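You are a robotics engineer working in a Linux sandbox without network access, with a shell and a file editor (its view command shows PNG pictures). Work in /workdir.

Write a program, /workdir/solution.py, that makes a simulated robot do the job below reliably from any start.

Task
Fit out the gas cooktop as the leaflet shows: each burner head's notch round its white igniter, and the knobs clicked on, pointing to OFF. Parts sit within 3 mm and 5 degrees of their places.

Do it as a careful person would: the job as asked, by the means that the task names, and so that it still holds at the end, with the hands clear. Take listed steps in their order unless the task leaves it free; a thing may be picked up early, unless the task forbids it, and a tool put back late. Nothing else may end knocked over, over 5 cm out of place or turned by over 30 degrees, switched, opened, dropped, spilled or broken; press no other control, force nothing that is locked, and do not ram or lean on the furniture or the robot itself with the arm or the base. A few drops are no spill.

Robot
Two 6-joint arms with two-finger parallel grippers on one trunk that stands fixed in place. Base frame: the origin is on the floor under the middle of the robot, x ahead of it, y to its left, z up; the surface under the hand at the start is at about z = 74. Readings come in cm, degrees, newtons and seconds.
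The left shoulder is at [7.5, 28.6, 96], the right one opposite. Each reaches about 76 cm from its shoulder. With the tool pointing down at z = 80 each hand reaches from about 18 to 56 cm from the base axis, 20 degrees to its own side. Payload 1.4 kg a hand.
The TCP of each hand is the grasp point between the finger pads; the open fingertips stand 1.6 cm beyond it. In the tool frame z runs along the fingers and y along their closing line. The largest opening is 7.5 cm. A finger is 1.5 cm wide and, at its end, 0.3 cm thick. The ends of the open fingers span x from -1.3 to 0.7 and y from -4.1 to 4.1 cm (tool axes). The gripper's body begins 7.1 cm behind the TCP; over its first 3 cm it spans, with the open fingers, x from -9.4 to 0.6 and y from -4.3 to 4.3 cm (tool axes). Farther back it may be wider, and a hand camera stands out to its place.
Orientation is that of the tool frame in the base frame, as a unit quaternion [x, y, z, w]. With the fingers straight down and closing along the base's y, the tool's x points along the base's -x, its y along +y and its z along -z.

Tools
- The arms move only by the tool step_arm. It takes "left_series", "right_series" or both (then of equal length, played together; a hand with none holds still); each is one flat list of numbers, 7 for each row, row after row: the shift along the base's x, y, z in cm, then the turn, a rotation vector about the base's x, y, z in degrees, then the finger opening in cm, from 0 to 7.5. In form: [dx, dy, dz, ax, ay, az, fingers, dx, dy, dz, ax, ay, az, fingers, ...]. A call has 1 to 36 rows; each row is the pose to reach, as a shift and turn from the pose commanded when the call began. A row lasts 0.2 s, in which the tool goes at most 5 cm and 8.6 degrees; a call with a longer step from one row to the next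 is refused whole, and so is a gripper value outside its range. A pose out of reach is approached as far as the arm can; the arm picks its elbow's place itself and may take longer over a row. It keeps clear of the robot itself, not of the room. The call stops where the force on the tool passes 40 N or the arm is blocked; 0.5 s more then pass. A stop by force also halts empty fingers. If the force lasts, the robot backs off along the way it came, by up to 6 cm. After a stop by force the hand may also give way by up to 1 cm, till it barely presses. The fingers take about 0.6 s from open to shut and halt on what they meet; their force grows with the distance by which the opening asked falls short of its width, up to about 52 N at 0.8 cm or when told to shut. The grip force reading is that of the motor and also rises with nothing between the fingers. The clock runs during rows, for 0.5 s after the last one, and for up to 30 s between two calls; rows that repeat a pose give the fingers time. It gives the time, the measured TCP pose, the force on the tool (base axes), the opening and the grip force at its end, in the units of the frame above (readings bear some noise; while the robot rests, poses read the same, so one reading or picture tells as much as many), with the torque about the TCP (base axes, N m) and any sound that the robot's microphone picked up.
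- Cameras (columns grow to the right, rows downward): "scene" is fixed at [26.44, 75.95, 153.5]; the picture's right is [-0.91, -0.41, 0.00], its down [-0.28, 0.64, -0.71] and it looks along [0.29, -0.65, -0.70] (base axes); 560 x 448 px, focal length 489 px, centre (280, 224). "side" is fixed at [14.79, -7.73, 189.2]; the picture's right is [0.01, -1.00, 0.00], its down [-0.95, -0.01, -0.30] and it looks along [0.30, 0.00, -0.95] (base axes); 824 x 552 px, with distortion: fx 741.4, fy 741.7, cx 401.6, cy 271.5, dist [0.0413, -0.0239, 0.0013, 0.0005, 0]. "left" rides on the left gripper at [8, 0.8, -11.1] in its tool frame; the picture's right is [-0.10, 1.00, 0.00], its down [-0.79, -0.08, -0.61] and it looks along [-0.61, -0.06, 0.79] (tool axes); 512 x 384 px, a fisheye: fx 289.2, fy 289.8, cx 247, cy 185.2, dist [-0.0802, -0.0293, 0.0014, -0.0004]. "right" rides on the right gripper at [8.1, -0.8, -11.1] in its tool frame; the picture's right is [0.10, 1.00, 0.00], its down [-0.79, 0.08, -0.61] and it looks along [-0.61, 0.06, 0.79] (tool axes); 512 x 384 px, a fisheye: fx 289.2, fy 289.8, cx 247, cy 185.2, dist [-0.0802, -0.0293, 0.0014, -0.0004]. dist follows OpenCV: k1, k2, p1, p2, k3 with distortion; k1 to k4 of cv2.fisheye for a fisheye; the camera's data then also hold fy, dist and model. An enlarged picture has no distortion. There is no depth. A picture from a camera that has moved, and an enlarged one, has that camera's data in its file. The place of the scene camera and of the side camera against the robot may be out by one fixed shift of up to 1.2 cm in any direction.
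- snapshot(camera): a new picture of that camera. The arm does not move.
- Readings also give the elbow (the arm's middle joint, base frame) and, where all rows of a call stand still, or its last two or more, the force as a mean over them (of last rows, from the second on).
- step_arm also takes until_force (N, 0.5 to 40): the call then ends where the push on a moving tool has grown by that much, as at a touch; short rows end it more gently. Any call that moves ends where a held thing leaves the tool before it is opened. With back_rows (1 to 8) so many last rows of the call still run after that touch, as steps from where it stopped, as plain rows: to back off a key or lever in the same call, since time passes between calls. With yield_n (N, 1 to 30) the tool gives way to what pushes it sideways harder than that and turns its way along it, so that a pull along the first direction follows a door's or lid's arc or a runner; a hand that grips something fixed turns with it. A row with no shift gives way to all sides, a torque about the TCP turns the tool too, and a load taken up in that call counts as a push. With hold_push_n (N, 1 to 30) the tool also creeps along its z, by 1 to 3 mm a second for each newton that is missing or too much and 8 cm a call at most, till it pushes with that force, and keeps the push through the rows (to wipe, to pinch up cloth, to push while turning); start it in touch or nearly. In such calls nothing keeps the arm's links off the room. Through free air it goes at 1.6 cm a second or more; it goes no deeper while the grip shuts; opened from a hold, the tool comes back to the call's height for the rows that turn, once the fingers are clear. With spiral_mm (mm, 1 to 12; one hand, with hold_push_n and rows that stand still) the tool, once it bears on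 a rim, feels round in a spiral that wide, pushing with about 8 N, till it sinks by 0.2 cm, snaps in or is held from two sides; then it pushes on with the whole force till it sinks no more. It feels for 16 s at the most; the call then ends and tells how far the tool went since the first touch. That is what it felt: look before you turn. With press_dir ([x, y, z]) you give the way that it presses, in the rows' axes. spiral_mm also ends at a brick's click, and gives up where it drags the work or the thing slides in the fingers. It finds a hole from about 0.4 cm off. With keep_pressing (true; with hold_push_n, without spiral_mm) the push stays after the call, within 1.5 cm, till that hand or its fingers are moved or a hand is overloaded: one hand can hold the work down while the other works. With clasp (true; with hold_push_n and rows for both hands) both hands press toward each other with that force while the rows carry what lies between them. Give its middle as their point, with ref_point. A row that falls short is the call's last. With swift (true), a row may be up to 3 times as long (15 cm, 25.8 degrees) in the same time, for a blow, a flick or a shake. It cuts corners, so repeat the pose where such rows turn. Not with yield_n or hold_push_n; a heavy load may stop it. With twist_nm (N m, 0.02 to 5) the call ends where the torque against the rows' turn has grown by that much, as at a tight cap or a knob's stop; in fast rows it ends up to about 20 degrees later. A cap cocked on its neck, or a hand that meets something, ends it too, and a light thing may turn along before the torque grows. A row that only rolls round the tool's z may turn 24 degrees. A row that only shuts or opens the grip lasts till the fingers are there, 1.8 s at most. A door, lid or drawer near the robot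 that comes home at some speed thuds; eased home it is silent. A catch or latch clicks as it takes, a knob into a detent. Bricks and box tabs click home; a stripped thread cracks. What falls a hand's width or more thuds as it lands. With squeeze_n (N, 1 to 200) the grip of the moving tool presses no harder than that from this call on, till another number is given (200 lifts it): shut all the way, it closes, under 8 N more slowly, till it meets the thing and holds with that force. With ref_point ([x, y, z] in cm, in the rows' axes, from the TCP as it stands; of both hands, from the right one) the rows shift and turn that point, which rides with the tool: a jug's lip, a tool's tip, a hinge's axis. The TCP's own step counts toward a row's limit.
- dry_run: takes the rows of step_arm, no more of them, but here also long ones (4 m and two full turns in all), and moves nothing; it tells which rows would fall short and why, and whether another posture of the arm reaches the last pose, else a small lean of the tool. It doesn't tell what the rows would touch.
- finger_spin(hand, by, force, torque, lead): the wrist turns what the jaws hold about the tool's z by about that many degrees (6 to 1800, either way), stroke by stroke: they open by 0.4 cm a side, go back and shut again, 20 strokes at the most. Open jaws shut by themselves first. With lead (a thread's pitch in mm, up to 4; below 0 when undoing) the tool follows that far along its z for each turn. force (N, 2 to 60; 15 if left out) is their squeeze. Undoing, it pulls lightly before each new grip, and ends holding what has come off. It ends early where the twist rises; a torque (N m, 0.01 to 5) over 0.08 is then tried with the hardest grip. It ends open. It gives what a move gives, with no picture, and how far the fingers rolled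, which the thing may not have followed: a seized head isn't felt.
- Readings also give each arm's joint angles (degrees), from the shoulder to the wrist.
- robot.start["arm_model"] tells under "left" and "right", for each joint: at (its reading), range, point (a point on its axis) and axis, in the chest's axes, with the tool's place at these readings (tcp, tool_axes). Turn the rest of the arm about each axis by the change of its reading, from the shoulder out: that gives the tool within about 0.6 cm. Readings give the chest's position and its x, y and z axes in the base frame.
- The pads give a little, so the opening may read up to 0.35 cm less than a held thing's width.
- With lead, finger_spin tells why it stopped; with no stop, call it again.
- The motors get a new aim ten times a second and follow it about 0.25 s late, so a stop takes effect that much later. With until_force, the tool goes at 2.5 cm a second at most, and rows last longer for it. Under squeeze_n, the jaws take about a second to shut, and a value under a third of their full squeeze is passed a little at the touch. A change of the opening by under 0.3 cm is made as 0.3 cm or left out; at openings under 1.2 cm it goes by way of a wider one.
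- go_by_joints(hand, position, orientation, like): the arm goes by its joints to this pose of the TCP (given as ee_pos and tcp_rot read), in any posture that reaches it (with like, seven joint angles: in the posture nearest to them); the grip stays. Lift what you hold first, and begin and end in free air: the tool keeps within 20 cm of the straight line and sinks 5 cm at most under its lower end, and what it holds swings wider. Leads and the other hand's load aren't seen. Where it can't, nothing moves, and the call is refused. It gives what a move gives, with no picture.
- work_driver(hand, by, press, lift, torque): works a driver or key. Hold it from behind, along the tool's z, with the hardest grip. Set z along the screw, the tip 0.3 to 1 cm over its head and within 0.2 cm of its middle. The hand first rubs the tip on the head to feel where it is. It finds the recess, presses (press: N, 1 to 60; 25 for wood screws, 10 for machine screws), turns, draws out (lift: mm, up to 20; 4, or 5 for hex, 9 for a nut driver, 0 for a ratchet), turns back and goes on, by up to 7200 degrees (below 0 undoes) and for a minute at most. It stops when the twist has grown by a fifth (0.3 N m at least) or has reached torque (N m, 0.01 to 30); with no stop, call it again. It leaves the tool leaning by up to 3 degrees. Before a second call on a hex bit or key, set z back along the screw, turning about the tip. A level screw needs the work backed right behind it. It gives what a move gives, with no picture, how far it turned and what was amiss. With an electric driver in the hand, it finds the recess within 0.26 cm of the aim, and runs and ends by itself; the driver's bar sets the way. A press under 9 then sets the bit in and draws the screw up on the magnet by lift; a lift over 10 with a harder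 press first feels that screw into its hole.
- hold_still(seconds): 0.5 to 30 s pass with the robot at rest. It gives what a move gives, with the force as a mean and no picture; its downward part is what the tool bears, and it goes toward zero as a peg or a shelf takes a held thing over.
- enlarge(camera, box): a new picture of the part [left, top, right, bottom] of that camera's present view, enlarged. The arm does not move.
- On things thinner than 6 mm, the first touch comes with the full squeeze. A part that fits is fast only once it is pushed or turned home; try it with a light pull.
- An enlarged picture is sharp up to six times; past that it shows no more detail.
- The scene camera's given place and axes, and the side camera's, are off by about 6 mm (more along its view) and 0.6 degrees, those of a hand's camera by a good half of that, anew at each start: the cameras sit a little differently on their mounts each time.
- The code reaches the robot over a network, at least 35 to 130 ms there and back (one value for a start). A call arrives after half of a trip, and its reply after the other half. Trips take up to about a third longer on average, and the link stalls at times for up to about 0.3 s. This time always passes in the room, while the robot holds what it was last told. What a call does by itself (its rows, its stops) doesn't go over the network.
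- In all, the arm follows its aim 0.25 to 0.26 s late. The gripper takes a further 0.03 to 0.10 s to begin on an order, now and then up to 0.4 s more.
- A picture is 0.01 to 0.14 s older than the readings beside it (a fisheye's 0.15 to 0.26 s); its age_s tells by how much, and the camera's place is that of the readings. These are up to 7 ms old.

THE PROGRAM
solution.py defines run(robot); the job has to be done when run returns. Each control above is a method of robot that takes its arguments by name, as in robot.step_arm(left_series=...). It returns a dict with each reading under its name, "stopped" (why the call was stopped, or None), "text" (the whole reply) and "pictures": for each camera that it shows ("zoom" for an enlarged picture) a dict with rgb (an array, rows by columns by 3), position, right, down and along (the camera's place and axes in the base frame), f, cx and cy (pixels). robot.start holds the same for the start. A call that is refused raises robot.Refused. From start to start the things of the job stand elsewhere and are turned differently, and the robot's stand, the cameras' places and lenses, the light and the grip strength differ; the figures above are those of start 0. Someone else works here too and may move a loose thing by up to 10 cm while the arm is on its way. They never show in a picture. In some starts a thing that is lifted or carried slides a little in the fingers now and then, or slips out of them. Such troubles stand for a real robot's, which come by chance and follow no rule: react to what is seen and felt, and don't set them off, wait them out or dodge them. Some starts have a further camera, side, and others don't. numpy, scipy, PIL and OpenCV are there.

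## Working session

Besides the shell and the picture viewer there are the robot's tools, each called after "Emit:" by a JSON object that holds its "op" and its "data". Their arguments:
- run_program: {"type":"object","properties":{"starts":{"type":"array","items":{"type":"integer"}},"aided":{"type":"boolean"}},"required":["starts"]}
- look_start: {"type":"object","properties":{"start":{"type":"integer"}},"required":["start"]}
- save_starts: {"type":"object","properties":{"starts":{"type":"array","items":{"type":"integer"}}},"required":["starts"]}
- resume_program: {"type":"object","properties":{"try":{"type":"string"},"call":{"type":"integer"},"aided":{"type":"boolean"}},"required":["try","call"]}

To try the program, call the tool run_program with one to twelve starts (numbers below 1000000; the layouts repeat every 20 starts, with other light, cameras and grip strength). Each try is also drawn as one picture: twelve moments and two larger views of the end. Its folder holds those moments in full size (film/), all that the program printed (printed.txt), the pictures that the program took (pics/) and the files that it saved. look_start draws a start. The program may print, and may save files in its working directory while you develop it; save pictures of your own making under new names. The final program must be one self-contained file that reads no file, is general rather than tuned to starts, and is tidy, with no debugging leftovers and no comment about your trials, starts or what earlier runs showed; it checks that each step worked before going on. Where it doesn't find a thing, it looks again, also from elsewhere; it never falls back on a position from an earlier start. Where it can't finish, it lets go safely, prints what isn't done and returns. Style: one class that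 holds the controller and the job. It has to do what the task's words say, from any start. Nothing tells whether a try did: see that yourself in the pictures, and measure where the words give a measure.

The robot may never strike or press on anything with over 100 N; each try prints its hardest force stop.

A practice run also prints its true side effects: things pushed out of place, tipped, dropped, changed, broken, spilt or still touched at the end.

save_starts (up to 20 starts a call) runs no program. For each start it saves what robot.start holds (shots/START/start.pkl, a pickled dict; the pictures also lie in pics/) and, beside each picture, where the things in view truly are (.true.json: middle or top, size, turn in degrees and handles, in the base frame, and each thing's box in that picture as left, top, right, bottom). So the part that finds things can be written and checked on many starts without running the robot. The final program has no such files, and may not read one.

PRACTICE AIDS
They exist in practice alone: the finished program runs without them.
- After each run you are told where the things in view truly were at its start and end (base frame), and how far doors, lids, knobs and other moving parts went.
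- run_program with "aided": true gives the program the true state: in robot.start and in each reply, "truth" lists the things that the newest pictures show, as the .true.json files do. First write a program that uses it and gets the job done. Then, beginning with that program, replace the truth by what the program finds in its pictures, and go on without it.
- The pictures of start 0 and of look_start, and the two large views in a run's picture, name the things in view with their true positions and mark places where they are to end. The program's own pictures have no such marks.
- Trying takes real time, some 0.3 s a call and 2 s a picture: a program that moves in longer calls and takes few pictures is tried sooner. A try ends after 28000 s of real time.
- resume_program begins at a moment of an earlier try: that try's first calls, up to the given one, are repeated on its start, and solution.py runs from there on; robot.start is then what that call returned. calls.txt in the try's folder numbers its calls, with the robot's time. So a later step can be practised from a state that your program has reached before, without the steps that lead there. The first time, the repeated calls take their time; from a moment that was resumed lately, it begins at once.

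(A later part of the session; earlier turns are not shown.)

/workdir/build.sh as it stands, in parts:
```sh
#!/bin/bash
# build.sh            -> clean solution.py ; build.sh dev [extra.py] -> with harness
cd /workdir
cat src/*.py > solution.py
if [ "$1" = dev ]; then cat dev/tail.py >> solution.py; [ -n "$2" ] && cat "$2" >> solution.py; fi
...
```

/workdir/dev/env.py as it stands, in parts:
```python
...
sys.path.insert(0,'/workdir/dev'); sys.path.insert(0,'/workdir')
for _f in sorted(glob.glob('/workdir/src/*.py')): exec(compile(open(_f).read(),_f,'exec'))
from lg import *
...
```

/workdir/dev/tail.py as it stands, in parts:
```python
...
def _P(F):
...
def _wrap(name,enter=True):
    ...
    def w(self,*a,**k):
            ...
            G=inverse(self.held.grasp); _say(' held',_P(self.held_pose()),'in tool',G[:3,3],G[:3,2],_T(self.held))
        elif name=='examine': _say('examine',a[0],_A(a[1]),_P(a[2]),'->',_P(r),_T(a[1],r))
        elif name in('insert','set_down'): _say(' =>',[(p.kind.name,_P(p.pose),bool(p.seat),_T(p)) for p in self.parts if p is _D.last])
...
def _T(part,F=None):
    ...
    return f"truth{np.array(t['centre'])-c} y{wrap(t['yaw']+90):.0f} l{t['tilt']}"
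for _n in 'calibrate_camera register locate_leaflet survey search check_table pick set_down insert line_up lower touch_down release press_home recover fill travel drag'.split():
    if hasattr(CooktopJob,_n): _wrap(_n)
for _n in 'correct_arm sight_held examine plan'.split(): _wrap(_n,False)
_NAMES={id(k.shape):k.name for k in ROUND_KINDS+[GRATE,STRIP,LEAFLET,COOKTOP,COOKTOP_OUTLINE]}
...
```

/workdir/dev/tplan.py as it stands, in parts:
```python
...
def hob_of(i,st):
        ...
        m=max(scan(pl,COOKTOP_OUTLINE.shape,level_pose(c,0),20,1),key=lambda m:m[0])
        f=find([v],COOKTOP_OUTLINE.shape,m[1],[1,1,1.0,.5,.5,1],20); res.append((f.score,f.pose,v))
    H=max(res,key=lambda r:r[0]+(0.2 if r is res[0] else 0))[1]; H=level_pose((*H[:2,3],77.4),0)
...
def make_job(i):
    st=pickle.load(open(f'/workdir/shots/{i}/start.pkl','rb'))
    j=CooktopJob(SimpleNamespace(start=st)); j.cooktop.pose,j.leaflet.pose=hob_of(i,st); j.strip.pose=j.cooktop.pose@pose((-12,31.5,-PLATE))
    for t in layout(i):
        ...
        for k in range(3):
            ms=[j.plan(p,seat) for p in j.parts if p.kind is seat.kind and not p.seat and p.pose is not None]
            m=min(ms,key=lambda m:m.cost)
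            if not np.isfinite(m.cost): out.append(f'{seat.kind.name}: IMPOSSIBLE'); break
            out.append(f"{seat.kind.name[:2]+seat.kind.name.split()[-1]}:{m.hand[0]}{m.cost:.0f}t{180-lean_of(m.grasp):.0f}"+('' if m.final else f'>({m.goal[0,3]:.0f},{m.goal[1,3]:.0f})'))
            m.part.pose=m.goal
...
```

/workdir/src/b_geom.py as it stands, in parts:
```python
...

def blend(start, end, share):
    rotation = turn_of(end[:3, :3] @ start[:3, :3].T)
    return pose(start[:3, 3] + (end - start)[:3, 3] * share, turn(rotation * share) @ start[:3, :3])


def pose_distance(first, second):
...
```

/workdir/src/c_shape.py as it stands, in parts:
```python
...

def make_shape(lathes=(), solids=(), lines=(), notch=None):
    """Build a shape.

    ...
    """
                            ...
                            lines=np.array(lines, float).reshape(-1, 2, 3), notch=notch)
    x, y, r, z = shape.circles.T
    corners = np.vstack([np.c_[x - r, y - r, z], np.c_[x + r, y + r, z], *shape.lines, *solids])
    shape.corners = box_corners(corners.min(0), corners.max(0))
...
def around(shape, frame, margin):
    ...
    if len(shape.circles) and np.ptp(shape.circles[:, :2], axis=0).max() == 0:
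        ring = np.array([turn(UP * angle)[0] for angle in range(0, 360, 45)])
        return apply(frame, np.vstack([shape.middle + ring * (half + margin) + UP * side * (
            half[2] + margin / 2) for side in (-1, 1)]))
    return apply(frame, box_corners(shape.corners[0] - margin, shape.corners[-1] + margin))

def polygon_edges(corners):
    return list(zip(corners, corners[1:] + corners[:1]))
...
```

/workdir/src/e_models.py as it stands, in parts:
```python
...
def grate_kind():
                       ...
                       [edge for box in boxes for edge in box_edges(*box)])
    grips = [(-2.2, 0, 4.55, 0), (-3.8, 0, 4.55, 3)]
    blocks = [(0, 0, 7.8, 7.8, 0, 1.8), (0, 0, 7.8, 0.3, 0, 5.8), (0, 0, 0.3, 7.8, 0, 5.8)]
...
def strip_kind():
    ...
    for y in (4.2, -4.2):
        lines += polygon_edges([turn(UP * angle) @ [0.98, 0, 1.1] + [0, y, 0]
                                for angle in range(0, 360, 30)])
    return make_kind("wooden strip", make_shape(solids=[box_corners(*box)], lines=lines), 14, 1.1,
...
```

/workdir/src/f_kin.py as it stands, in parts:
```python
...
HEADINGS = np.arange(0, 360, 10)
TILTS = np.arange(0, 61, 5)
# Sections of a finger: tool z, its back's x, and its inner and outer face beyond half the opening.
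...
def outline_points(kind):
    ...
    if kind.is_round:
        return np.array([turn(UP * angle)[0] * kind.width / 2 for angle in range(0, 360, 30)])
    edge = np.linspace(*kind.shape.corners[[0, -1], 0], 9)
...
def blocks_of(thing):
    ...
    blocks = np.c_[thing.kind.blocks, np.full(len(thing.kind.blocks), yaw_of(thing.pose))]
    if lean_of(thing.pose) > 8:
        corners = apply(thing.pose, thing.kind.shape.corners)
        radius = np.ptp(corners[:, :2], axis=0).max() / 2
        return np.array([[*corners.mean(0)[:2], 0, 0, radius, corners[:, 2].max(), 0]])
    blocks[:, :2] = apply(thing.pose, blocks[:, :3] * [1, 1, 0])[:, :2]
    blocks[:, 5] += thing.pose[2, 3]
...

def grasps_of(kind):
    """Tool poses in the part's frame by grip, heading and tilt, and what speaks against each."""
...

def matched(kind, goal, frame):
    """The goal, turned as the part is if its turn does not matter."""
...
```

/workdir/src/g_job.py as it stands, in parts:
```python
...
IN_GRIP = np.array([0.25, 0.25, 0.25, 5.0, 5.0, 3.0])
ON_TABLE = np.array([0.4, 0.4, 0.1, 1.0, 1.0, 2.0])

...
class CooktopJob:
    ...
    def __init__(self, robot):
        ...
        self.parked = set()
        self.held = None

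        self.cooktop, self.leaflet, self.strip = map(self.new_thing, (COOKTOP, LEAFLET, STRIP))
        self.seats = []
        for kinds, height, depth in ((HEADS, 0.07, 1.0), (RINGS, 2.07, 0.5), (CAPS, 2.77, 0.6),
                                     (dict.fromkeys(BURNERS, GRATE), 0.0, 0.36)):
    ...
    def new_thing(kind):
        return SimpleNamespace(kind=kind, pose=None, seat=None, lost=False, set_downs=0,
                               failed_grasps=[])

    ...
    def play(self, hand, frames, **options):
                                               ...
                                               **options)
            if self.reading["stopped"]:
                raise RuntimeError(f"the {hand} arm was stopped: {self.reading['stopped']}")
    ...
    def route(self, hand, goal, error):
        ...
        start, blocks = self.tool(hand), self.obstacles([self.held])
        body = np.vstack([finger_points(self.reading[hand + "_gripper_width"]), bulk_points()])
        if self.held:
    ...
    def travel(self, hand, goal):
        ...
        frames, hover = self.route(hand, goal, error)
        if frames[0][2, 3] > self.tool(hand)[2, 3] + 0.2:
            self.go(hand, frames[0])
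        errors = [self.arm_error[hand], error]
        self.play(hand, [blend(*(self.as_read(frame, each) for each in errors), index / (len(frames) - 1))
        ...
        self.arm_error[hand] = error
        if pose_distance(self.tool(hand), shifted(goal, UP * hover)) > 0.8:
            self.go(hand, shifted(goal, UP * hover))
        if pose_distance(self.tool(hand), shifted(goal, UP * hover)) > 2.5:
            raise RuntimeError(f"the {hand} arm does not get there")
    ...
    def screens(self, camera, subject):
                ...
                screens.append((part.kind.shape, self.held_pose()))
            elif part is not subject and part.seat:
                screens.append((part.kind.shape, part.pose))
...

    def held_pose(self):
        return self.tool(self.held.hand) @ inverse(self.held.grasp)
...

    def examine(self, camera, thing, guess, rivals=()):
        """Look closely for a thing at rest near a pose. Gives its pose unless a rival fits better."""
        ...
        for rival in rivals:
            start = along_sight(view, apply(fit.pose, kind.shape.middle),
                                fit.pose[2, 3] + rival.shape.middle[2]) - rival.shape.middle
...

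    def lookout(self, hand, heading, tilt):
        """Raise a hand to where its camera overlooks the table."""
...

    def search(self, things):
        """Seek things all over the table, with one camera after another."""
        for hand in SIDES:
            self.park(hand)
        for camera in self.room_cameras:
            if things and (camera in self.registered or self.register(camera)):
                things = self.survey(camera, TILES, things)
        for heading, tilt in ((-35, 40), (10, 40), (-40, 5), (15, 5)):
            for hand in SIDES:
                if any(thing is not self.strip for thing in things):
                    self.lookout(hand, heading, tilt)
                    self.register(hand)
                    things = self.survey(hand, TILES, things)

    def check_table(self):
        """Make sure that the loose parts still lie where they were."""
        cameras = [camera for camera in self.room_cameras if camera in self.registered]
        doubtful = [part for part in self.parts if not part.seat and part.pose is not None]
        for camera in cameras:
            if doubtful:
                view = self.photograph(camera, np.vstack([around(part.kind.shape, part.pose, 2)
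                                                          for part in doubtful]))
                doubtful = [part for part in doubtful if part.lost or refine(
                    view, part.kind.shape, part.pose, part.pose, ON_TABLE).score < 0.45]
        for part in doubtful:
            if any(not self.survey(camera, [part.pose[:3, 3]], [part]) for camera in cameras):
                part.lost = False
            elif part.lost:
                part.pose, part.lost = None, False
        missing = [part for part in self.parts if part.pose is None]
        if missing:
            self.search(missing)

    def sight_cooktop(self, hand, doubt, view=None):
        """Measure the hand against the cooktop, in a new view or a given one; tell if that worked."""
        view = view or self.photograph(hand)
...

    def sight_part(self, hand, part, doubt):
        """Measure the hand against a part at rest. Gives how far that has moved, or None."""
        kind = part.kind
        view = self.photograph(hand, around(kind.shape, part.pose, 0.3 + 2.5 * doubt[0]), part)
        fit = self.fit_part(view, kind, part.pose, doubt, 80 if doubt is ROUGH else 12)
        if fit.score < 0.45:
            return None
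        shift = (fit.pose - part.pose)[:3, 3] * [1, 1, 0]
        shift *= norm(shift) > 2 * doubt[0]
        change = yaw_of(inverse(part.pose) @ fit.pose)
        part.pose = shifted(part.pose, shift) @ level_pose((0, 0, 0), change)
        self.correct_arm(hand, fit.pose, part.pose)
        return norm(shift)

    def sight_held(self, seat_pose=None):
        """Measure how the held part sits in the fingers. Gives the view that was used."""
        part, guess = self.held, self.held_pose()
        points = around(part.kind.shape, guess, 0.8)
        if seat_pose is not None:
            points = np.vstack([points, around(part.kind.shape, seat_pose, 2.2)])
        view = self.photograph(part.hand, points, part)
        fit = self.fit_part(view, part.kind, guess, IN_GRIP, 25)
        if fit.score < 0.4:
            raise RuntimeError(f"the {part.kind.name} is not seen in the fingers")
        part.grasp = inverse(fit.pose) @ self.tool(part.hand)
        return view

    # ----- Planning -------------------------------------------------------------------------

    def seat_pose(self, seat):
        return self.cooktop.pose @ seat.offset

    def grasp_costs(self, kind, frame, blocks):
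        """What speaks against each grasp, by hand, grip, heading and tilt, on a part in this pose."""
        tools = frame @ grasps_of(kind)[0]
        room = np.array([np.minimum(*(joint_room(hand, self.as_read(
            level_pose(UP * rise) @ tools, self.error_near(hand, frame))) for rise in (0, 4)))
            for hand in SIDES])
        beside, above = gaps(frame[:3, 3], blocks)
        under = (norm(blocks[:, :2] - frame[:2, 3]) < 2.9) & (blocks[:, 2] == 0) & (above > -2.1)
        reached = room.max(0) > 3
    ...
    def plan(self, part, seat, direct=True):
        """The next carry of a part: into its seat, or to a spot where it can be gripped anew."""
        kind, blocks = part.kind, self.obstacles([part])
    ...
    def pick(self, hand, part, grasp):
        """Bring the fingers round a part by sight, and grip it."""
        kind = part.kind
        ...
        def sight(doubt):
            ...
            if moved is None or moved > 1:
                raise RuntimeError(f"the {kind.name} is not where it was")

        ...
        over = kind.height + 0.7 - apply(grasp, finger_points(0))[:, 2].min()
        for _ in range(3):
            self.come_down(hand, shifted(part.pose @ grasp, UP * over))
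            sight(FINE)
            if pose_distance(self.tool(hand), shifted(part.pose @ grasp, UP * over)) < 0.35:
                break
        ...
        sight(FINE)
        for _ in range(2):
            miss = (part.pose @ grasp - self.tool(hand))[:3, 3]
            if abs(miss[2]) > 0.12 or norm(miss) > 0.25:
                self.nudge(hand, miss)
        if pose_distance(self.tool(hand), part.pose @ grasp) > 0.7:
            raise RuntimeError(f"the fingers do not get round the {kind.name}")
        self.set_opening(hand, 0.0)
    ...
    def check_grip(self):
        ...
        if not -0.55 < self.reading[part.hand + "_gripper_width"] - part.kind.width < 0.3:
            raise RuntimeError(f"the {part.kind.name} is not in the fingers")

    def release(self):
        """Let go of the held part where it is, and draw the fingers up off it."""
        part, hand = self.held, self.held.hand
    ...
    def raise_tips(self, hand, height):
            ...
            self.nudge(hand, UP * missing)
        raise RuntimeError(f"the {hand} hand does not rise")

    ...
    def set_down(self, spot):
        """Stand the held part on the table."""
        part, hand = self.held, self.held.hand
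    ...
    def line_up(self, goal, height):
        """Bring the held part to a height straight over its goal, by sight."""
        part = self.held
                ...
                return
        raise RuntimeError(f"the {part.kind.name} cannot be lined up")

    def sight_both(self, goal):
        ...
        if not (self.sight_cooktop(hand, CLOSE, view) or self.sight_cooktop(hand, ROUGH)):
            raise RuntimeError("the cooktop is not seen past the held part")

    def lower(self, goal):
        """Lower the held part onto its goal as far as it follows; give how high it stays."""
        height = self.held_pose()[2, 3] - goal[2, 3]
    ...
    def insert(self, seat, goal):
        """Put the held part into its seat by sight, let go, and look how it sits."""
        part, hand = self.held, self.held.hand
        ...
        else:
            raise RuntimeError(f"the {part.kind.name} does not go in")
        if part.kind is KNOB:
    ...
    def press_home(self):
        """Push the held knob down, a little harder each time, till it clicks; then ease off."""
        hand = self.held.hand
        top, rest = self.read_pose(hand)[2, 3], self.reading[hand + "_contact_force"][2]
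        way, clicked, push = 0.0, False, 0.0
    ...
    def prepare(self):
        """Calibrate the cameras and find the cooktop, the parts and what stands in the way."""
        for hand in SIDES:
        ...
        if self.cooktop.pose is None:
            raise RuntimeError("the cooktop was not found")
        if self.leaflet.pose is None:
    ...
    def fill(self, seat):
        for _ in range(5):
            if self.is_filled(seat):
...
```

```bash
cd /workdir; python3 - <<'EOF'
import re
def sub(p,a,b,new):
    s=open(p).read(); i=s.index(a); j=s.index(b,i) if b else len(s); open(p,'w').write(s[:i]+new+s[j:])
def rep(p,a,b):
    s=open(p).read(); assert a in s,a; open(p,'w').write(s.replace(a,b))
C,E,K,J=('/workdir/src/'+n for n in('c_shape.py','e_models.py','f_kin.py','g_job.py'))
rep('/workdir/src/b_geom.py','\n\n\n\ndef blend','\n\n\ndef blend')
sub(C,"    x, y, r, z = shape.circles.T\n    corners","    shape.middle",'''    shape.points = np.vstack([*(RING * r + [x, y, z] for x, y, r, z in circles), *shape.lines, *solids])
    shape.corners = box_corners(shape.points.min(0), shape.points.max(0))
''')
rep(C,"def make_shape(","RING = np.array([turn(UP * angle)[0] for angle in range(0, 360, 30)])\n\n\ndef make_shape(")
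rep(C,"""        ring = np.array([turn(UP * angle)[0] for angle in range(0, 360, 45)])
        return apply(frame, np.vstack([shape.middle + ring * (half + margin) + UP * side * (
            half[2] + margin / 2) for side in (-1, 1)]))""","""        rim = shape.middle + RING * (half + margin)
        return apply(frame, np.vstack([rim + UP * side * (half[2] + margin / 2) for side in (-1, 1)]))""")
rep(C,"def polygon_edges(",'''def height_span(shape, frame):
    heights = apply(frame, shape.points)[:, 2]
    return heights.min(), heights.max()


def resting(shape, point, rotation):
    """The pose in which a shape, turned as given, stands on level ground at a point."""
    frame = pose(-rotation @ shape.middle * [1, 1, 0], rotation)
    return shifted(frame, point - UP * height_span(shape, frame)[0])


def polygon_edges(''')
rep(E,"grips = [(-2.2, 0, 4.55, 0), (-3.8, 0, 4.55, 3)]","grips = [(-2.4, 0, 4.55, 0), (-4.6, 0, 4.55, 1.5), (-6.9, 0, 4.3, 4)]")
rep(E,"""        lines += polygon_edges([turn(UP * angle) @ [0.98, 0, 1.1] + [0, y, 0]
                                for angle in range(0, 360, 30)])""","        lines += polygon_edges(list(0.98 * RING + [0, y, 1.1]))")
rep(K,"return np.array([turn(UP * angle)[0] * kind.width / 2 for angle in range(0, 360, 30)])","return RING * kind.width / 2")
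sub(K,"    if lean_of(thing.pose) > 8:","    blocks[:, :2] = apply",'''    if lean_of(thing.pose) > 8:
        points = apply(thing.pose, thing.kind.shape.points)
        middle = apply(thing.pose, thing.kind.shape.middle)[:2]
        return np.array([[*middle, 0, 0, norm(points[:, :2] - middle).max(), points[:, 2].max(), 0]])
''')
rep(K,"TILTS = np.arange(0, 61, 5)","TILTS = np.arange(0, 66, 5)")
sub(K,"def grasps_of(","def matched(",'''def pad_of(tilt):
    """The point between the fingertips that goes to the grip, in the tool's frame."""
    return np.interp(tilt, [0, 30], [-0.08, 0.42]), 0, 1.6


def grasps_of(kind):
    """Tool poses in the part's frame by grip, heading and tilt, and what speaks against each."""
    frames = np.zeros((len(kind.grips), len(HEADINGS), len(TILTS), 4, 4))
    costs = np.zeros(frames.shape[:3])
    for i, (x, y, height, cost) in enumerate(kind.grips):
        for j, tilt in enumerate(TILTS):
            tool = tool_pose((0, 0, 0), 0, tilt)
            pad, lowest = apply(tool, [pad_of(tilt), (FINGER_FRONT, 0, 1.6)])
            frames[i, :, j] = TURNS @ shifted(tool, [x - pad[0], y, height - lowest[2]])
            costs[i, :, j] = cost + ((tilt - 15) / 25) ** 2
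    if not kind.is_round:
        costs[:, HEADINGS % 90 != 0] = np.inf
    return frames, costs


def grasps_across(kind, frame):
    """Grasps with level jaws across the widest rim of a round part that lies any way up."""
    _, _, radius, z = kind.shape.circles.T
    waist = apply(frame, UP * z[radius > radius.max() - 0.01].mean())
    tools = []
    for heading, tilt in itertools.product(range(0, 360, 5), range(-40, 56, 5)):
        tool = tool_pose((0, 0, 0), heading, tilt)
        if abs(tool[:3, 1] @ frame[:3, 2]) < 0.06:
            tool = shifted(tool, waist - apply(tool, (0, 0, 1.1)))
            tips = apply(tool, finger_points(0))[:, 2].min()
            tools.append(shifted(tool, UP * max(0, height_span(kind.shape, frame)[0] + 0.25 - tips)))
    return inverse(frame) @ np.array(tools)


''')
rep(K,"TILTS = ","TURNS = np.array([level_pose((0, 0, 0), heading) for heading in HEADINGS])\nTILTS = ")
rep(K,"def matched(",'''def postures(kind, fallen):
    """The orientations in which to look for a thing that stands upright or may have fallen."""
    if not kind.is_round:
        return [turn(UP * yaw) for yaw in range(0, kind.yaws[1], 6)]
    leaning = [turn(UP * yaw) @ turn([0, lean, 0])
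               for lean in (18, 35, 62, 90, 120, 155) for yaw in range(0, 360, 24)]
    return [np.eye(3), *([turn([0, 180, 0]), *leaning] if fallen else [])]


def matched(''')

# ---------------- job
rep(J,"""        return SimpleNamespace(kind=kind, pose=None, seat=None, lost=False, set_downs=0,
                               failed_grasps=[])""","""        return SimpleNamespace(kind=kind, pose=None, seat=None, lost=False, fallen=False,
                               set_downs=0, failed_grasps=[])""")
rep(J,"        self.held = None\n\n        self.cooktop,","        self.held = None\n        self.sounds = []\n        self.troubles = (RuntimeError, robot.Refused)\n\n        self.cooktop,")
rep(J,"ON_TABLE = np","FALLEN = np.array([1.2, 1.2, 1.2, 8.0, 8.0, 8.0])\nON_TABLE = np")
rep(J,"""            if self.reading["stopped"]:""","""            self.sounds.append(str(self.reading.get("heard")))
            if self.reading["stopped"]:""")
rep(J,"""        if frames[0][2, 3] > self.tool(hand)[2, 3] + 0.2:
            self.go(hand, frames[0])
""","""        for _ in range(3):
            if frames[0][2, 3] > self.tool(hand)[2, 3] + 0.5:
                self.go(hand, frames[0])
""")
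rep(J,"""        if pose_distance(self.tool(hand), shifted(goal, UP * hover)) > 0.8:
            self.go(hand, shifted(goal, UP * hover))
""","""        for _ in range(2):
            if pose_distance(self.tool(hand), shifted(goal, UP * hover)) > 0.9:
                self.go(hand, shifted(goal, UP * hover))
""")
rep(J,"            elif part is not subject and part.seat:","            elif part is not subject and part.pose is not None and self.over_cooktop(part.pose):")
rep(J,"    def held_pose(self):",'''    def over_cooktop(self, frame):
        return gaps(frame[:3, 3], blocks_of(self.cooktop)[:1])[0].min() == 0

    def held_pose(self):''')
sub(J,"    def examine(self","    def lookout(",'''    def grounded(self, view, kind, frame, fallen):
        """Slide a fitted pose along the line of sight till the thing rests on table or plate."""
        if lean_of(frame) < 6 or not fallen:
            middle = apply(frame, kind.shape.middle)
            frame = level_pose(middle, yaw_of(frame)) @ pose(-kind.shape.middle)
        foot, middle = height_span(kind.shape, frame)[0], apply(frame, kind.shape.middle)
        ground = TABLE + PLATE * (fallen and self.over_cooktop(frame))
        if fallen and foot > ground + 1:
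            return frame
        return shifted(frame, along_sight(view, middle, middle[2] + ground - foot) - middle)

    def examine(self, camera, thing, guess):
        """Look closely for a thing near a pose. Gives the fit, unless it is poor or another's."""
        kind = thing.kind
        view = self.photograph(camera, around(kind.shape, guess, 1.5), thing)
        doubt = FALLEN if thing.fallen else ON_TABLE * ([1, 1, 6, 2, 2, 1] if camera in SIDES else 1)
        if thing.fallen and self.over_cooktop(guess):
            middle = apply(guess, kind.shape.middle)
            guess = shifted(guess, along_sight(view, middle, middle[2] + PLATE + 1) - middle)
        fit = self.fit_part(view, kind, guess, doubt, 60 if thing.fallen else 8)
        if fit.score < 0.5:
            return None
        for rival in ROUND_KINDS if kind.is_round and not thing.fallen else []:
            start = along_sight(view, apply(fit.pose, kind.shape.middle),
                                fit.pose[2, 3] + rival.shape.middle[2]) - rival.shape.middle
            if rival is not kind and merit(self.fit_part(view, rival, pose(start), doubt, 3)) > merit(fit):
                return None
        fit.pose = self.grounded(view, kind, fit.pose, thing.fallen)
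        return fit

    def survey(self, camera, centres, things):
        """Seek things in a camera's view of square tiles. Gives those that were not found."""
        plans = [(centre, plan_view(self.photograph(camera, square(centre, 19)), centre, 24, 10))
                 for centre in centres if self.in_view(camera, centre)]
        missing = []
        for thing in things:
            shape, fits = thing.kind.shape, []
            leads = [lead for centre, plan in plans for rotation in postures(thing.kind, thing.fallen)
                     for lead in scan(plan, shape, resting(shape, centre, rotation), 12.5, 3)]
            taken = [apply(other.pose, other.kind.shape.middle) for other in self.parts
                     if other is not thing and other.pose is not None and not other.seat]
            tried = []
            for score, frame in sorted(leads, key=lambda lead: -lead[0]):
                middle = apply(frame, shape.middle)
                if any(norm(middle - place) < 2 for place in taken) or any(
                        norm(middle - place) < 2 and axis @ frame[:3, 2] > 0.8 for place, axis in tried):
                    continue
                tried.append((middle, frame[:3, 2]))
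                fit = self.examine(camera, thing, frame)
                fits += [fit] if fit else []
                if (fits and not thing.fallen) or score < 0.2 or len(tried) == 7:
                    break
            if fits:
                thing.pose, thing.lost = max(fits, key=lambda fit: fit.score).pose, False
            else:
                missing.append(thing)
        return missing

''')
sub(J,"    def search(self","    def sight_cooktop(",'''    def search(self, things):
        """Seek things all over the table, with one camera after another."""
        for hand in SIDES:
            self.park(hand)
        for camera in self.room_cameras:
            if things and (camera in self.registered or self.register(camera)):
                things = self.survey(camera, TILES, things)
        for heading, tilt in ((-35, 40), (10, 40), (-40, 5), (15, 5)):
            for hand in SIDES:
                if any(thing is not self.strip for thing in things):
                    self.lookout(hand, heading, tilt)
                    self.register(hand)
                    things = self.survey(hand, TILES, things)

    def check_table(self):
        """Make sure that the loose parts still lie where they were, and seek those that do not."""
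        cameras = [camera for camera in self.room_cameras if camera in self.registered]
        doubtful = self.loose_parts()
        for camera in cameras:
            if any(not part.lost for part in doubtful):
                view = self.photograph(camera, np.vstack([around(part.kind.shape, part.pose, 2)
                                                          for part in doubtful]))
                doubtful = [part for part in doubtful if part.lost or refine(
                    view, part.kind.shape, part.pose, part.pose, ON_TABLE).score < 0.45]
        for hand in SIDES if any(part.lost for part in doubtful) else ():
            self.park(hand)
        for part in doubtful:
            place = [(*part.pose[:2, 3], TABLE)]
            if all(self.survey(camera, place, [part]) for camera in cameras) and part.lost:
                part.pose = None
        missing = [part for part in self.parts if part.pose is None]
        if missing:
            self.search(missing)

''')
sub(J,"    def sight_part(","    # ----- Planning",'''    def sight_part(self, hand, part, doubt):
        """Measure the hand against a part at rest. Gives how far that has moved, or None.

        A part on the cooktop is itself measured against the cooktop.
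        """
        kind, before = part.kind, part.pose
        on_cooktop = self.over_cooktop(before)
        view = self.photograph(hand, around(kind.shape, before, 2.2 if on_cooktop
                                            else 0.3 + 2.5 * doubt[0]), part)
        fit = self.fit_part(view, kind, before, doubt, 100 if doubt[0] > 0.5 else 20)
        if fit.score < 0.45:
            return None
        part.pose, in_tool = fit.pose, inverse(self.tool(hand)) @ fit.pose
        if on_cooktop and (self.sight_cooktop(hand, FINE, view) or self.sight_cooktop(hand, ROUGH)):
            part.pose = self.tool(hand) @ in_tool
            return 0.0
        shift = (fit.pose - before)[:3, 3] * [1, 1, 0]
        shift *= norm(shift) > 2 * doubt[0]
        part.pose = shifted(before, shift) @ level_pose((0, 0, 0), yaw_of(inverse(before) @ fit.pose))
        self.correct_arm(hand, fit.pose, part.pose)
        return norm(shift)

    def sight_held(self, seat_pose=None):
        """Measure how the held part sits in the fingers. Gives the view that was used."""
        self.check_grip()
        part, guess = self.held, self.held_pose()
        for scale in (1, 2.5):
            points = around(part.kind.shape, guess, 0.8 * scale)
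            if seat_pose is not None:
                points = np.vstack([points, around(part.kind.shape, seat_pose, 2.2)])
            view = self.photograph(part.hand, points, part)
            fit = self.fit_part(view, part.kind, guess, IN_GRIP * scale, int(25 * scale ** 2))
            if fit.score > 0.5 - 0.05 * scale:
                part.grasp = inverse(fit.pose) @ self.tool(part.hand)
                return view
        raise RuntimeError(f"the {part.kind.name} is not seen in the fingers")

    def sight_both(self, goal):
        """Measure the held part and the cooktop in one view."""
        view, hand = self.sight_held(goal), self.held.hand
        if not (self.sight_cooktop(hand, CLOSE, view) or self.sight_cooktop(hand, ROUGH)):
            raise RuntimeError("the cooktop is not seen past the held part")

''')
sub(J,"    # ----- Planning",None,open('/dev/stdin').read() if False else "@@TAIL@@")
EOF
cat > /tmp/tail_new.py <<'EOF'
    # ----- Planning -------------------------------------------------------------------------

    def seat_pose(self, seat):
        return self.cooktop.pose @ seat.offset

    def is_filled(self, seat):
        return any(part.seat is seat for part in self.parts)

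    def loose_parts(self):
        return [part for part in self.parts if part.pose is not None and not part.seat]

    def tool_costs(self, kind, centre, tools, blocks):
        """What speaks against tool poses at a part whose foot is at `centre`; first axis: hand."""
        room = np.array([np.minimum(*(joint_room(hand, self.as_read(
            pose(UP * rise) @ tools, self.error_near(hand, pose(centre)))) for rise in (0, 4)))
            for hand in SIDES])
        beside, above = gaps(centre, blocks)
        under = (norm(blocks[:, :2] - centre[:2]) < 2.9) & (blocks[:, 2] == 0) & (above > -2.1)
        reached = room.max(0) > 3
        free = np.zeros(tools.shape[:-2])
        free[reached] = clearance(tools[reached], opening_for(kind), blocks[(beside < 22) & ~under])
        costs = 10 * np.exp((3 - np.maximum(room, 0)) / 8) + 10 * np.exp((0.3 - free) / 0.35)
        return np.where((room > 3) & (free > 0.3), costs, np.inf)

    def grasp_costs(self, kind, frame, blocks):
        """What speaks against each grasp, by hand, grip, heading and tilt, on a part in this pose."""
        return self.tool_costs(kind, frame[:3, 3], frame @ grasps_of(kind)[0], blocks)

    def pick_costs(self, part, blocks, grasps=None):
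        """As grasp_costs, for a part where it lies; grasps that failed on it count against their like."""
        grasps, costs = grasps_of(part.kind) if grasps is None else (grasps, 0)
        tools = part.pose @ grasps
        costs = costs + self.tool_costs(part.kind, part.pose[:3, 3], tools, blocks)
        for hand, tool in part.failed_grasps:
            costs[list(SIDES).index(hand)] += 8 * np.exp(-(pose_distance(tools, tool) / 4) ** 2)
        slant = abs(tools[..., 2, 1])
        return np.where(slant < (0.2 if part.kind.is_round else 0.4), costs + 20 * slant, np.inf)

    @staticmethod
    def free_spots(kind, blocks):
        radius = norm(outline_points(kind)).max()
        return [spot for spot in np.array(FREE_SPOTS)
                if spot[0] > 24 + radius and gaps(spot, blocks[:-1])[0].min() > radius + 2.5]

    def plan(self, part, seat, direct=True):
        """The next carry of a part: into its seat, or to a spot where it can be gripped anew."""
        kind, blocks, goal = part.kind, self.obstacles([part]), self.seat_pose(seat)
        grasps, grasp_cost = grasps_of(kind)
        source = self.pick_costs(part, blocks)
        if not np.isfinite(source).any():
            return self.plan_righting(part, blocks)
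        best = SimpleNamespace(cost=np.inf)

        def by_turn(frame, steps):
            costs = self.grasp_costs(kind, frame, blocks)
            return np.array([np.roll(costs, -step, axis=-2) for step in steps])

        def consider(costs, goals, final):
            index = np.unravel_index(np.argmin(costs), costs.shape)
            if costs[index] < best.cost:
                vars(best).update(cost=costs[index], part=part, goal=goals[index[0]], final=final,
                                  hand=list(SIDES)[index[1]], grasp=grasps[index[2:]])

        steps = [yaw // 10 for yaw in kind.yaws or HEADINGS]
        target = by_turn(goal, steps)
        if direct:
            consider(source + target, goal @ TURNS[steps], True)
        detour = 7 + 10 * part.set_downs
        for spot in self.free_spots(kind, blocks) if best.cost > detour + 2 else ():
            table = by_turn(pose(spot), range(len(TURNS)))
            rest = np.minimum((table + target.min(0) + grasp_cost).min((1, 2, 3, 4), keepdims=True),
                              60 + norm(spot - [36, 0, TABLE]))
            way = norm(spot - part.pose[:3, 3]) + norm(spot - goal[:3, 3])
            consider(source + table + rest + detour + 0.03 * way, pose(spot) @ TURNS, False)
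        return best

    def plan_set_down(self, part, hand, grasp):
        """Where a part, gripped like this, is best put on the table, as nearly upright as may be."""
        kind, blocks = part.kind, self.obstacles([part])
        lean = wrap(np.degrees(np.arctan2(*inverse(grasp)[[0, 2], 2] * [-1, -1])))
        tilts = {0} if abs(lean) < 50 else set(range(0, 91, 6))
        leans = [turn(grasp[:3, 1] * np.sign(lean) * tilt) for tilt in tilts]
        frames = np.array([TURNS @ resting(kind.shape, (0, 0, 0), each) for each in leans])
        best = SimpleNamespace(cost=np.inf)
        for spot in self.free_spots(kind, blocks):
            costs = self.tool_costs(kind, spot, pose(spot) @ frames @ grasp, blocks)
            costs = costs[list(SIDES).index(hand)] + 30 * np.arccos(frames[..., 2, 2].clip(-1, 1))
            costs += 0.1 * (norm(spot - part.pose[:3, 3]) + abs(spot[0] - 36))
            index = np.unravel_index(np.argmin(costs), costs.shape)
            if costs[index] < best.cost:
                best = SimpleNamespace(cost=costs[index], part=part, goal=pose(spot) @ frames[index],
                                       final=False, hand=hand, grasp=grasp)
        return best

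    def plan_righting(self, part, blocks):
        """A carry that turns a part which has fallen over towards upright."""
        best = SimpleNamespace(cost=np.inf)
        if part.kind.is_round and lean_of(part.pose) > 8:
            grasps = grasps_across(part.kind, part.pose)
            costs = self.pick_costs(part, blocks, grasps)
            ranks = costs + 30 * np.arccos(-grasps[:, 2, 2].clip(-1, 1))
            for hand, rank, cost in zip(SIDES, ranks, costs):
                move = self.plan_set_down(part, hand, grasps[np.argmin(rank)])
                move.cost += cost[np.argmin(rank)]
                best = min(best, move, key=lambda move: move.cost)
        return best

    def plan_clearing(self, part):
        return self.plan(part, next(seat for seat in self.seats if seat.kind is part.kind), False)

    def next_move(self, seat):
        """The carry that best serves to fill a seat."""
        parts = [part for part in self.loose_parts() if part.kind is seat.kind]
        others = [part for part in self.loose_parts() if part.kind is not seat.kind]
        twins = [other for other in self.seats
                 if other.kind is seat.kind and other is not seat and not self.is_filled(other)]

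        def ease(part, leave_out=(), added=np.zeros((0, 7))):
            return self.pick_costs(part, np.vstack([added, self.obstacles([part, *leave_out])])).min()

        def rank(part):
            ways = [norm((part.pose - self.seat_pose(each))[:3, 3]) for each in (seat, *twins)]
            return ways[0] - sum(ways[1:]) - 50 * self.over_cooktop(part.pose)

        filling = blocks_of(SimpleNamespace(kind=seat.kind, pose=self.seat_pose(seat)))
        moves = itertools.chain(
            (self.plan_clearing(other) for other in others
             if not other.set_downs and ease(other, added=filling) > ease(other) + 10),
            (self.plan(part, seat) for part in sorted(parts, key=rank)),
            (self.plan_clearing(other) for part in parts for other in others
             if ease(part, [other]) < ease(part)))
        return next((move for move in moves if np.isfinite(move.cost)), None)

    # ----- Handling -------------------------------------------------------------------------

    def pick(self, hand, part, grasp):
        """Bring the fingers round a part by sight, and grip it."""
        kind = part.kind
        self.take_turn(hand)
        self.set_opening(hand, opening_for(kind))
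        part.failed_grasps.append((hand, part.pose @ grasp))
        self.travel(hand, part.pose @ grasp)

        def sight(*doubts):
            for doubt in doubts:
                moved = self.sight_part(hand, part, doubt)
                if moved is not None:
                    break
            part.lost = moved is None
            if part.lost or moved > 1:
                raise RuntimeError(f"the {kind.name} is not where it was")

        sight(ROUGH, 1.8 * ROUGH)
        for _ in range(3):
            tips = apply(part.pose @ grasp, finger_points(0))[:, 2].min()
            over = UP * (height_span(kind.shape, part.pose)[1] + 0.7 - tips)
            self.come_down(hand, shifted(part.pose @ grasp, over))
            sight(FINE, ROUGH)
            if pose_distance(self.tool(hand), shifted(part.pose @ grasp, over)) < 0.35:
                break
        self.go(hand, part.pose @ grasp, until_force=15)
        sight(FINE, ROUGH)
        for _ in range(2):
            miss = (part.pose @ grasp - self.tool(hand))[:3, 3]
            if abs(miss[2]) > 0.12 or norm(miss) > 0.25:
                self.nudge(hand, miss)
        if pose_distance(self.tool(hand), part.pose @ grasp) > 0.7:
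            raise RuntimeError(f"the fingers do not get round the {kind.name}")
        part.hand, part.grasp = hand, inverse(part.pose) @ self.tool(hand)
        self.held = part
        self.set_opening(hand, 0.0)
        self.sight_held()
        part.failed_grasps.clear()

    def check_grip(self):
        part = self.held
        if not -0.55 < self.reading[part.hand + "_gripper_width"] - part.kind.width < 0.3:
            raise RuntimeError(f"the {part.kind.name} is not in the fingers")

    def release(self):
        """Let go of the held part where it is, and draw the fingers up off it."""
        part, hand = self.held, self.held.hand
        part.pose, self.held = self.held_pose(), None
        self.set_opening(hand, opening_for(part.kind))
        self.raise_tips(hand, height_span(part.kind.shape, part.pose)[1] + 1.5)

    def tip_height(self, hand):
        return apply(self.tool(hand), finger_points(0))[:, 2].min()

    def raise_tips(self, hand, height):
        for _ in range(4):
            if self.tip_height(hand) > height - 0.6:
                return
            self.nudge(hand, UP * (height - self.tip_height(hand)))
        raise RuntimeError(f"the {hand} hand does not rise")

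    def sink(self, hand, way):
        """Lower the hand in steps. Tells whether it went all the way; if not, it eases off."""
        top, asked, sunk = self.read_pose(hand)[2, 3], 0.0, 0.0
        while sunk < way - 0.06:
            step, before = np.clip(way - sunk + 0.08, 0.25, 0.5), sunk
            self.nudge(hand, -step * UP)
            asked, sunk = asked + step, top - self.read_pose(hand)[2, 3]
            if asked - sunk > 0.6 and sunk - before < step / 2:
                self.nudge(hand, UP * (asked - sunk - 0.15))
                return False
        return True

    def set_down(self, spot):
        """Stand the held part on the table."""
        part, hand = self.held, self.held.hand
        self.travel(hand, spot @ part.grasp)
        self.check_grip()
        height = 0.7 if self.sight_cooktop(hand, ROUGH) else 1.6
        self.sight_held()
        self.come_down(hand, shifted(spot @ part.grasp, UP * height))
        if self.sink(hand, height + 2):
            raise RuntimeError("the table does not take the part's weight")
        self.sight_held()
        landed = self.held_pose()
        foot = height_span(part.kind.shape, landed)[0]
        self.correct_arm(hand, landed, shifted(landed, UP * (TABLE - foot)))
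        self.release()
        part.pose = level_pose((*part.pose[:2, 3], TABLE), yaw_of(part.pose))
        part.set_downs += 1
        part.lost = part.fallen = lean_of(spot) > 8 or self.sight_part(hand, part, FINE) is None

    def line_up(self, goal, height):
        """Bring the held part to a height straight over its goal, by sight."""
        part = self.held
        for attempt in range(6):
            target = matched(part.kind, goal, self.held_pose())
            self.check_room(target)
            self.come_down(part.hand, shifted(target @ part.grasp, UP * (height + 0.3 * (attempt == 0))))
            self.sight_both(goal)
            rise = self.held_pose()[2, 3] - goal[2, 3]
            miss = misfit(part.kind, self.held_pose(), shifted(target, UP * rise))
            if miss < (0.09 if part.kind.is_round else 0.16) + 0.03 * attempt:
                return
        if miss > 0.45:
            raise RuntimeError(f"the {part.kind.name} cannot be lined up")

    def check_room(self, goal):
        """A part that has shifted in the fingers may leave the gripper no room at its goal."""
        part = self.held
        blocks = self.obstacles([part])
        aside = (norm(blocks[:, :2] - goal[:2, 3]) > 2.9) | (blocks[:, 2] > 0)
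        if clearance(goal @ part.grasp, part.kind.width, blocks[aside]) <= 0:
            raise RuntimeError(f"the {part.kind.name} has shifted too far in the fingers")

    def lower(self, goal):
        """Lower the held part onto its goal as far as it follows; give how high it stays."""
        self.sink(self.held.hand, self.held_pose()[2, 3] - goal[2, 3])
        self.sight_both(goal)
        return self.held_pose()[2, 3] - goal[2, 3]

    def press_home(self, goal):
        """Push the held knob down, a little harder each time, till it clicks; then ease off."""
        hand = self.held.hand
        top, rest = self.read_pose(hand)[2, 3], self.reading[hand + "_contact_force"][2]
        way = push = 0.0
        while "snap" not in str(self.sounds) and push < 35 and way < 5:
            step = 0.35 if push < 22 else 0.15
            self.nudge(hand, -step * UP)
            way, push = way + step, self.reading[hand + "_contact_force"][2] - rest
        self.nudge(hand, UP * max(0, way - (top - self.read_pose(hand)[2, 3]) / 2))
        self.sight_both(goal)
        if "snap" not in str(self.sounds) and self.held_pose()[2, 3] - goal[2, 3] > 0.08:
            raise RuntimeError("the knob does not click on")

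    def insert(self, seat, goal):
        """Put the held part into its seat by sight, let go, and look how it sits."""
        part, hand = self.held, self.held.hand
        self.travel(hand, goal @ part.grasp)
        self.sight_held()
        if not (self.sight_cooktop(hand, ROUGH) or self.sight_cooktop(hand, 1.8 * ROUGH)):
            raise RuntimeError("the cooktop is not seen past the held part")
        for _ in range(3):
            self.line_up(goal, seat.depth + 0.35)
            self.sounds.clear()
            if self.lower(goal) < (0.8 if part.kind is KNOB else 0.2):
                break
            self.raise_tips(hand, self.tip_height(hand) + seat.depth + 1)
        else:
            raise RuntimeError(f"the {part.kind.name} does not go in")
        if part.kind is KNOB:
            self.press_home(goal)
        self.release()
        part.lost = part.fallen = all(self.sight_part(hand, part, doubt) is None
                                      for doubt in (FINE, ROUGH))
        self.note_seated(part, seat)

    def note_seated(self, part, seat):
        goal = self.seat_pose(seat)
        goals = [goal @ level_pose((0, 0, 0), yaw) for yaw in part.kind.yaws or [0]]
        if not part.lost and min(misfit(part.kind, part.pose, matched(part.kind, goal, part.pose))
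                                 for goal in goals) < 0.28:
            part.seat, part.fallen = seat, False

    def recover(self):
        """After a step went wrong: put down what is held, and draw the hands up clear of the work."""
        part = self.held
        try:
            if part:
                self.check_grip()
                part.pose = self.held_pose()
                move = self.plan_set_down(part, part.hand, part.grasp)
                if np.isfinite(move.cost):
                    self.set_down(move.goal)
        except self.troubles as trouble:
            print("Putting down failed:", trouble)
        steps = [self.give_up_held] if self.held else []
        steps += [lambda hand=hand: self.back_off(hand) for hand in SIDES if hand not in self.parked]
        for step in steps:
            try:
                step()
            except self.troubles as trouble:
                print("Getting clear failed:", trouble)

    def give_up_held(self):
        """Let go of a part that has slipped or cannot be carried on, as low down as may be."""
        part = self.held
        part.lost = part.fallen = True
        try:
            if self.reading[part.hand + "_gripper_width"] > 0.3:
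                self.sink(part.hand, 20)
        finally:
            self.release()

    def back_off(self, hand):
        """Rise over whatever lies near, even a part that has fallen on top of it."""
        beside, above = gaps(self.tool(hand)[:3, 3], self.obstacles())
        near = self.tool(hand)[2, 3] - above[beside < 5].min()
        self.raise_tips(hand, min(near, TABLE + 12) + 3)

    # ----- The job --------------------------------------------------------------------------

    def prepare(self):
        """Calibrate the cameras and find the cooktop, the parts and what stands in the way."""
        for hand in SIDES:
            self.calibrate_camera(hand)
            self.park(hand)
        for camera in self.room_cameras:
            if self.register(camera) and self.leaflet.pose is None:
                self.locate_leaflet(camera)
        for hand in SIDES:
            for heading, tilt in ((-35, 45), (-25, 30), (-45, 55)):
                self.lookout(hand, heading, tilt)
                if self.register(hand):
                    if self.leaflet.pose is None:
                        self.locate_leaflet(hand)
                    break
        if self.cooktop.pose is None:
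            raise RuntimeError("the cooktop was not found")
        if self.leaflet.pose is None:
            self.leaflet.pose = self.cooktop.pose @ pose((10, 0, -PLATE))
        self.search([self.strip, *self.parts])

    def fill(self, seat):
        """Carry parts till the seat is filled, or it is clear that this will not work."""
        for _ in range(10):
            try:
                self.check_table()
                move = self.next_move(seat)
                if move is None:
                    return
                self.pick(move.hand, move.part, move.grasp)
                if move.final:
                    self.insert(seat, move.goal)
                else:
                    self.set_down(move.goal)
            except self.troubles as trouble:
                print("Trying again:", trouble)
                self.recover()
            if self.is_filled(seat):
                return

    def run(self):
        self.prepare()
        for seat in self.seats:
            if seat.below is None or self.is_filled(seat.below):
                self.fill(seat)
        for hand in SIDES:
            self.park(hand)
        for seat in self.seats:
            if not self.is_filled(seat):
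                print(f"Not done: {seat.place} has no {seat.kind.name}.")


def run(robot):
    CooktopJob(robot).run()
EOF
python3 - <<'EOF'
p='/workdir/src/g_job.py'; s=open(p).read().replace('@@TAIL@@',open('/tmp/tail_new.py').read()); open(p,'w').write(s)
p='/workdir/dev/tplan.py'; s=open(p).read()
s=s.replace("find([v]","find(v").replace("j.cooktop.pose,j.leaflet.pose=hob_of(i,st);","j.cooktop.pose,j.leaflet.pose=hob_of(i,st); j.cooktop.pose[2,3]=TABLE+PLATE;").replace("SimpleNamespace(start=st)","SimpleNamespace(start=st,Refused=KeyError)")
s=s.replace("""            ms=[j.plan(p,seat) for p in j.parts if p.kind is seat.kind and not p.seat and p.pose is not None]
            m=min(ms,key=lambda m:m.cost)
            if not np.isfinite(m.cost):""","""            m=j.next_move(seat)
            if m is None:""").replace("range(3)","range(5)")
s=s.replace("""f"{seat.kind.name[:2]+seat.kind.name.split()[-1]}:""","""f"{m.part.kind.name[:1]+m.part.kind.name.split()[-1][0].upper()}:""")
open(p,'w').write(s)
p='/workdir/dev/tail.py'; s=open(p).read()
s=s.replace("lower touch_down release press_home recover fill travel drag","lower sink release press_home recover fill travel give_up_held").replace("sight_held examine plan'","sight_held examine next_move'")
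s=s.replace("'->',_P(r),_T(a[1],r))","'->',r and (_P(r.pose),round(r.score,2),_T(a[1],r.pose)))")
open(p,'w').write(s)
EOF
./build.sh dev; export OMP_NUM_THREADS=1; python3 dev/tplan.py 0 1 2 3 4 5 6 7 8 9 > tmp/o1 2>&1 & python3 dev/tplan.py 10 11 12 13 14 15 16 17 18 19 > tmp/o2 2>&1; wait; cat tmp/o1 tmp/o2
```

```text
1850 solution.py
0 [63. -2.] 10s lH:l10t15>(40,24) lH:l2t45 sH:l9t20>(40,0) sH:r1t40 lR:r12t20>(40,-6) lR:l2t45 sR:r2t40 lC:r11t15>(40,-18) lC:l2t45 sC:r2t45 bG:l6t60 bG:r8t65 cK:l2t30 cK:l2t35
1 [63. -3.] 14s lH:l11t25>(40,18) lH:l2t45 sH:l10t15>(40,12) sH:r1t40 lR:r9t50 sR:r2t40 lC:r9t50 sC:r2t40 bG:l7t60 bG:r6t60 cK:l10t25>(44,24) cK:l1t30 cK:l12t40>(40,0) cK:r1t25
2 [57.  3.] 6s lH:l7t30 sH:l7t50 lR:l1t30 sR:r1t35 lC:r7t50 sC:r1t35 cK:l20t40>(36,12) bG:l1t35 bG:r5t60 cK:l1t15 cK:l1t25
3 [57. 13.] 6s lH:l3t40 sH:l1t35 lR:l4t45 sR:l1t40 lC:r10t35>(36,6) lC:l0t25 sC:r2t45 bG:l4t55 bG:r2t45 cK:l3t20 cK:l1t15
4 [59.  3.] 7s lH:l10t15>(36,24) lH:l1t35 sH:l10t15>(32,18) sH:r1t35 lR:r9t50 sR:r2t40 lC:r9t50 sC:r1t40 bG:l4t60 bG:r4t60 cK:l1t20 cK:l6t20
5 [63.  3.] 11s lH:l17t30>(40,12) lH:l1t40 sH:r2t45 lR:r12t20>(40,0) lR:l2t40 sR:r3t45 lC:r11t15>(36,-18) lC:l2t40 sC:r2t45 bG:l7t60 bG:r5t60 cK:l1t25 cK:l9t55
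6 [56. -3.] 5s lH:l10t30>(36,24) lH:l1t35 sH:r3t35 lR:l1t35 sR:r1t30 lC:r3t45 sC:r1t30 bG:l1t35 bG:r2t50 cK:l1t20 cK:l3t45
7 [58. -2.] 4s lH:l6t35 sH:r3t40 lR:l1t35 sR:r1t30 lC:r3t45 sC:r1t35 bG:l2t45 bG:r3t50 cK:l1t20 cK:l3t35
8 [58. -6.] 8s lH:l2t40 sH:l9t15>(36,6) sH:r1t30 lR:r3t45 sR:r1t30 lC:r2t45 sC:r1t30 bG:l4t55 bG:r8t65 cK:l10t30>(36,6) cK:l1t30 cK:r1t20
9 [58. -8.] 3s lH:l1t40 sH:r2t45 lR:l2t40 sR:r1t30 lC:r2t45 sC:r1t30 bG:l4t55 bG:r14t65 cK:r1t20 control knob: IMPOSSIBLE
10 [58.  3.] 12s lH:l9t0>(32,18) lH:l1t30 sH:l10t15>(36,12) sH:r1t35 lR:l1t30 sR:r1t35 lC:r7t50 sC:r1t35 bG:l2t45 bG:r1t35 cK:l1t15 cK:l9t15>(36,6) cK:r1t25
11 [58. -1.] 5s lH:l1t35 sH:l10t20>(36,6) sH:r1t35 lR:l2t40 sR:r1t35 lC:r4t50 sC:r1t35 bG:l10t50 bG:r14t65 cK:l1t25 cK:l1t30
12 [57.  2.] 5s lH:l9t25>(56,30) lH:l1t30 sH:l6t50 lR:l1t30 sR:r1t35 lC:r5t50 sC:r1t35 bG:l3t55 bG:r3t55 cK:l1t30 cK:r2t20
13 [58.  9.] 6s lH:l1t30 sH:l11t15>(36,12) sH:r1t40 lR:l1t30 sR:r2t40 lC:r10t30>(36,-6) lC:l1t30 sC:r2t40 bG:l4t60 bG:r6t60 cK:l3t20 cK:l1t20
14 [58. -7.] 7s lH:l2t40 sH:r1t30 lR:r2t45 sR:r1t30 lC:r2t45 sC:r1t30 bG:l3t50 burner grate: IMPOSSIBLE cK:l4t0 cK:l11t40>(36,0) cK:r1t20
15 [63. -8.] 3s lH:l3t45 sH:r1t40 lR:r5t50 sR:r2t40 lC:l3t45 sC:r1t40 bG:l5t55 burner grate: IMPOSSIBLE cK:l2t35 cK:l3t45
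16 [56. -6.] 5s lH:l1t35 sH:l9t20>(36,6) sH:r0t25 lR:r2t45 sR:r1t30 lC:r2t45 sC:r1t40 bG:l3t55 bG:r3t55 cK:l1t25 cK:r2t35
17 [57.  9.] 6s lH:l0t30 sH:l1t40 lR:l1t30 sR:r2t40 lC:r11t40>(36,0) lC:l1t30 sC:r2t40 bG:l1t40 bG:r2t40 cK:l1t15 cK:l1t20
18 [58.  2.] 5s lH:l2t35 sH:l10t15>(36,18) sH:r1t40 lR:r7t50 sR:r1t35 lC:r6t50 sC:r1t35 bG:l2t45 bG:r6t60 cK:l1t15 cK:r1t20
19 [58. -6.] 6s lH:r9t15>(36,-6) lH:l1t40 sH:l10t30>(36,6) sH:r1t30 lR:r2t45 sR:r1t30 lC:l2t45 sC:r1t30 bG:l1t40 bG:r3t50 cK:l1t25 cK:r1t25
```

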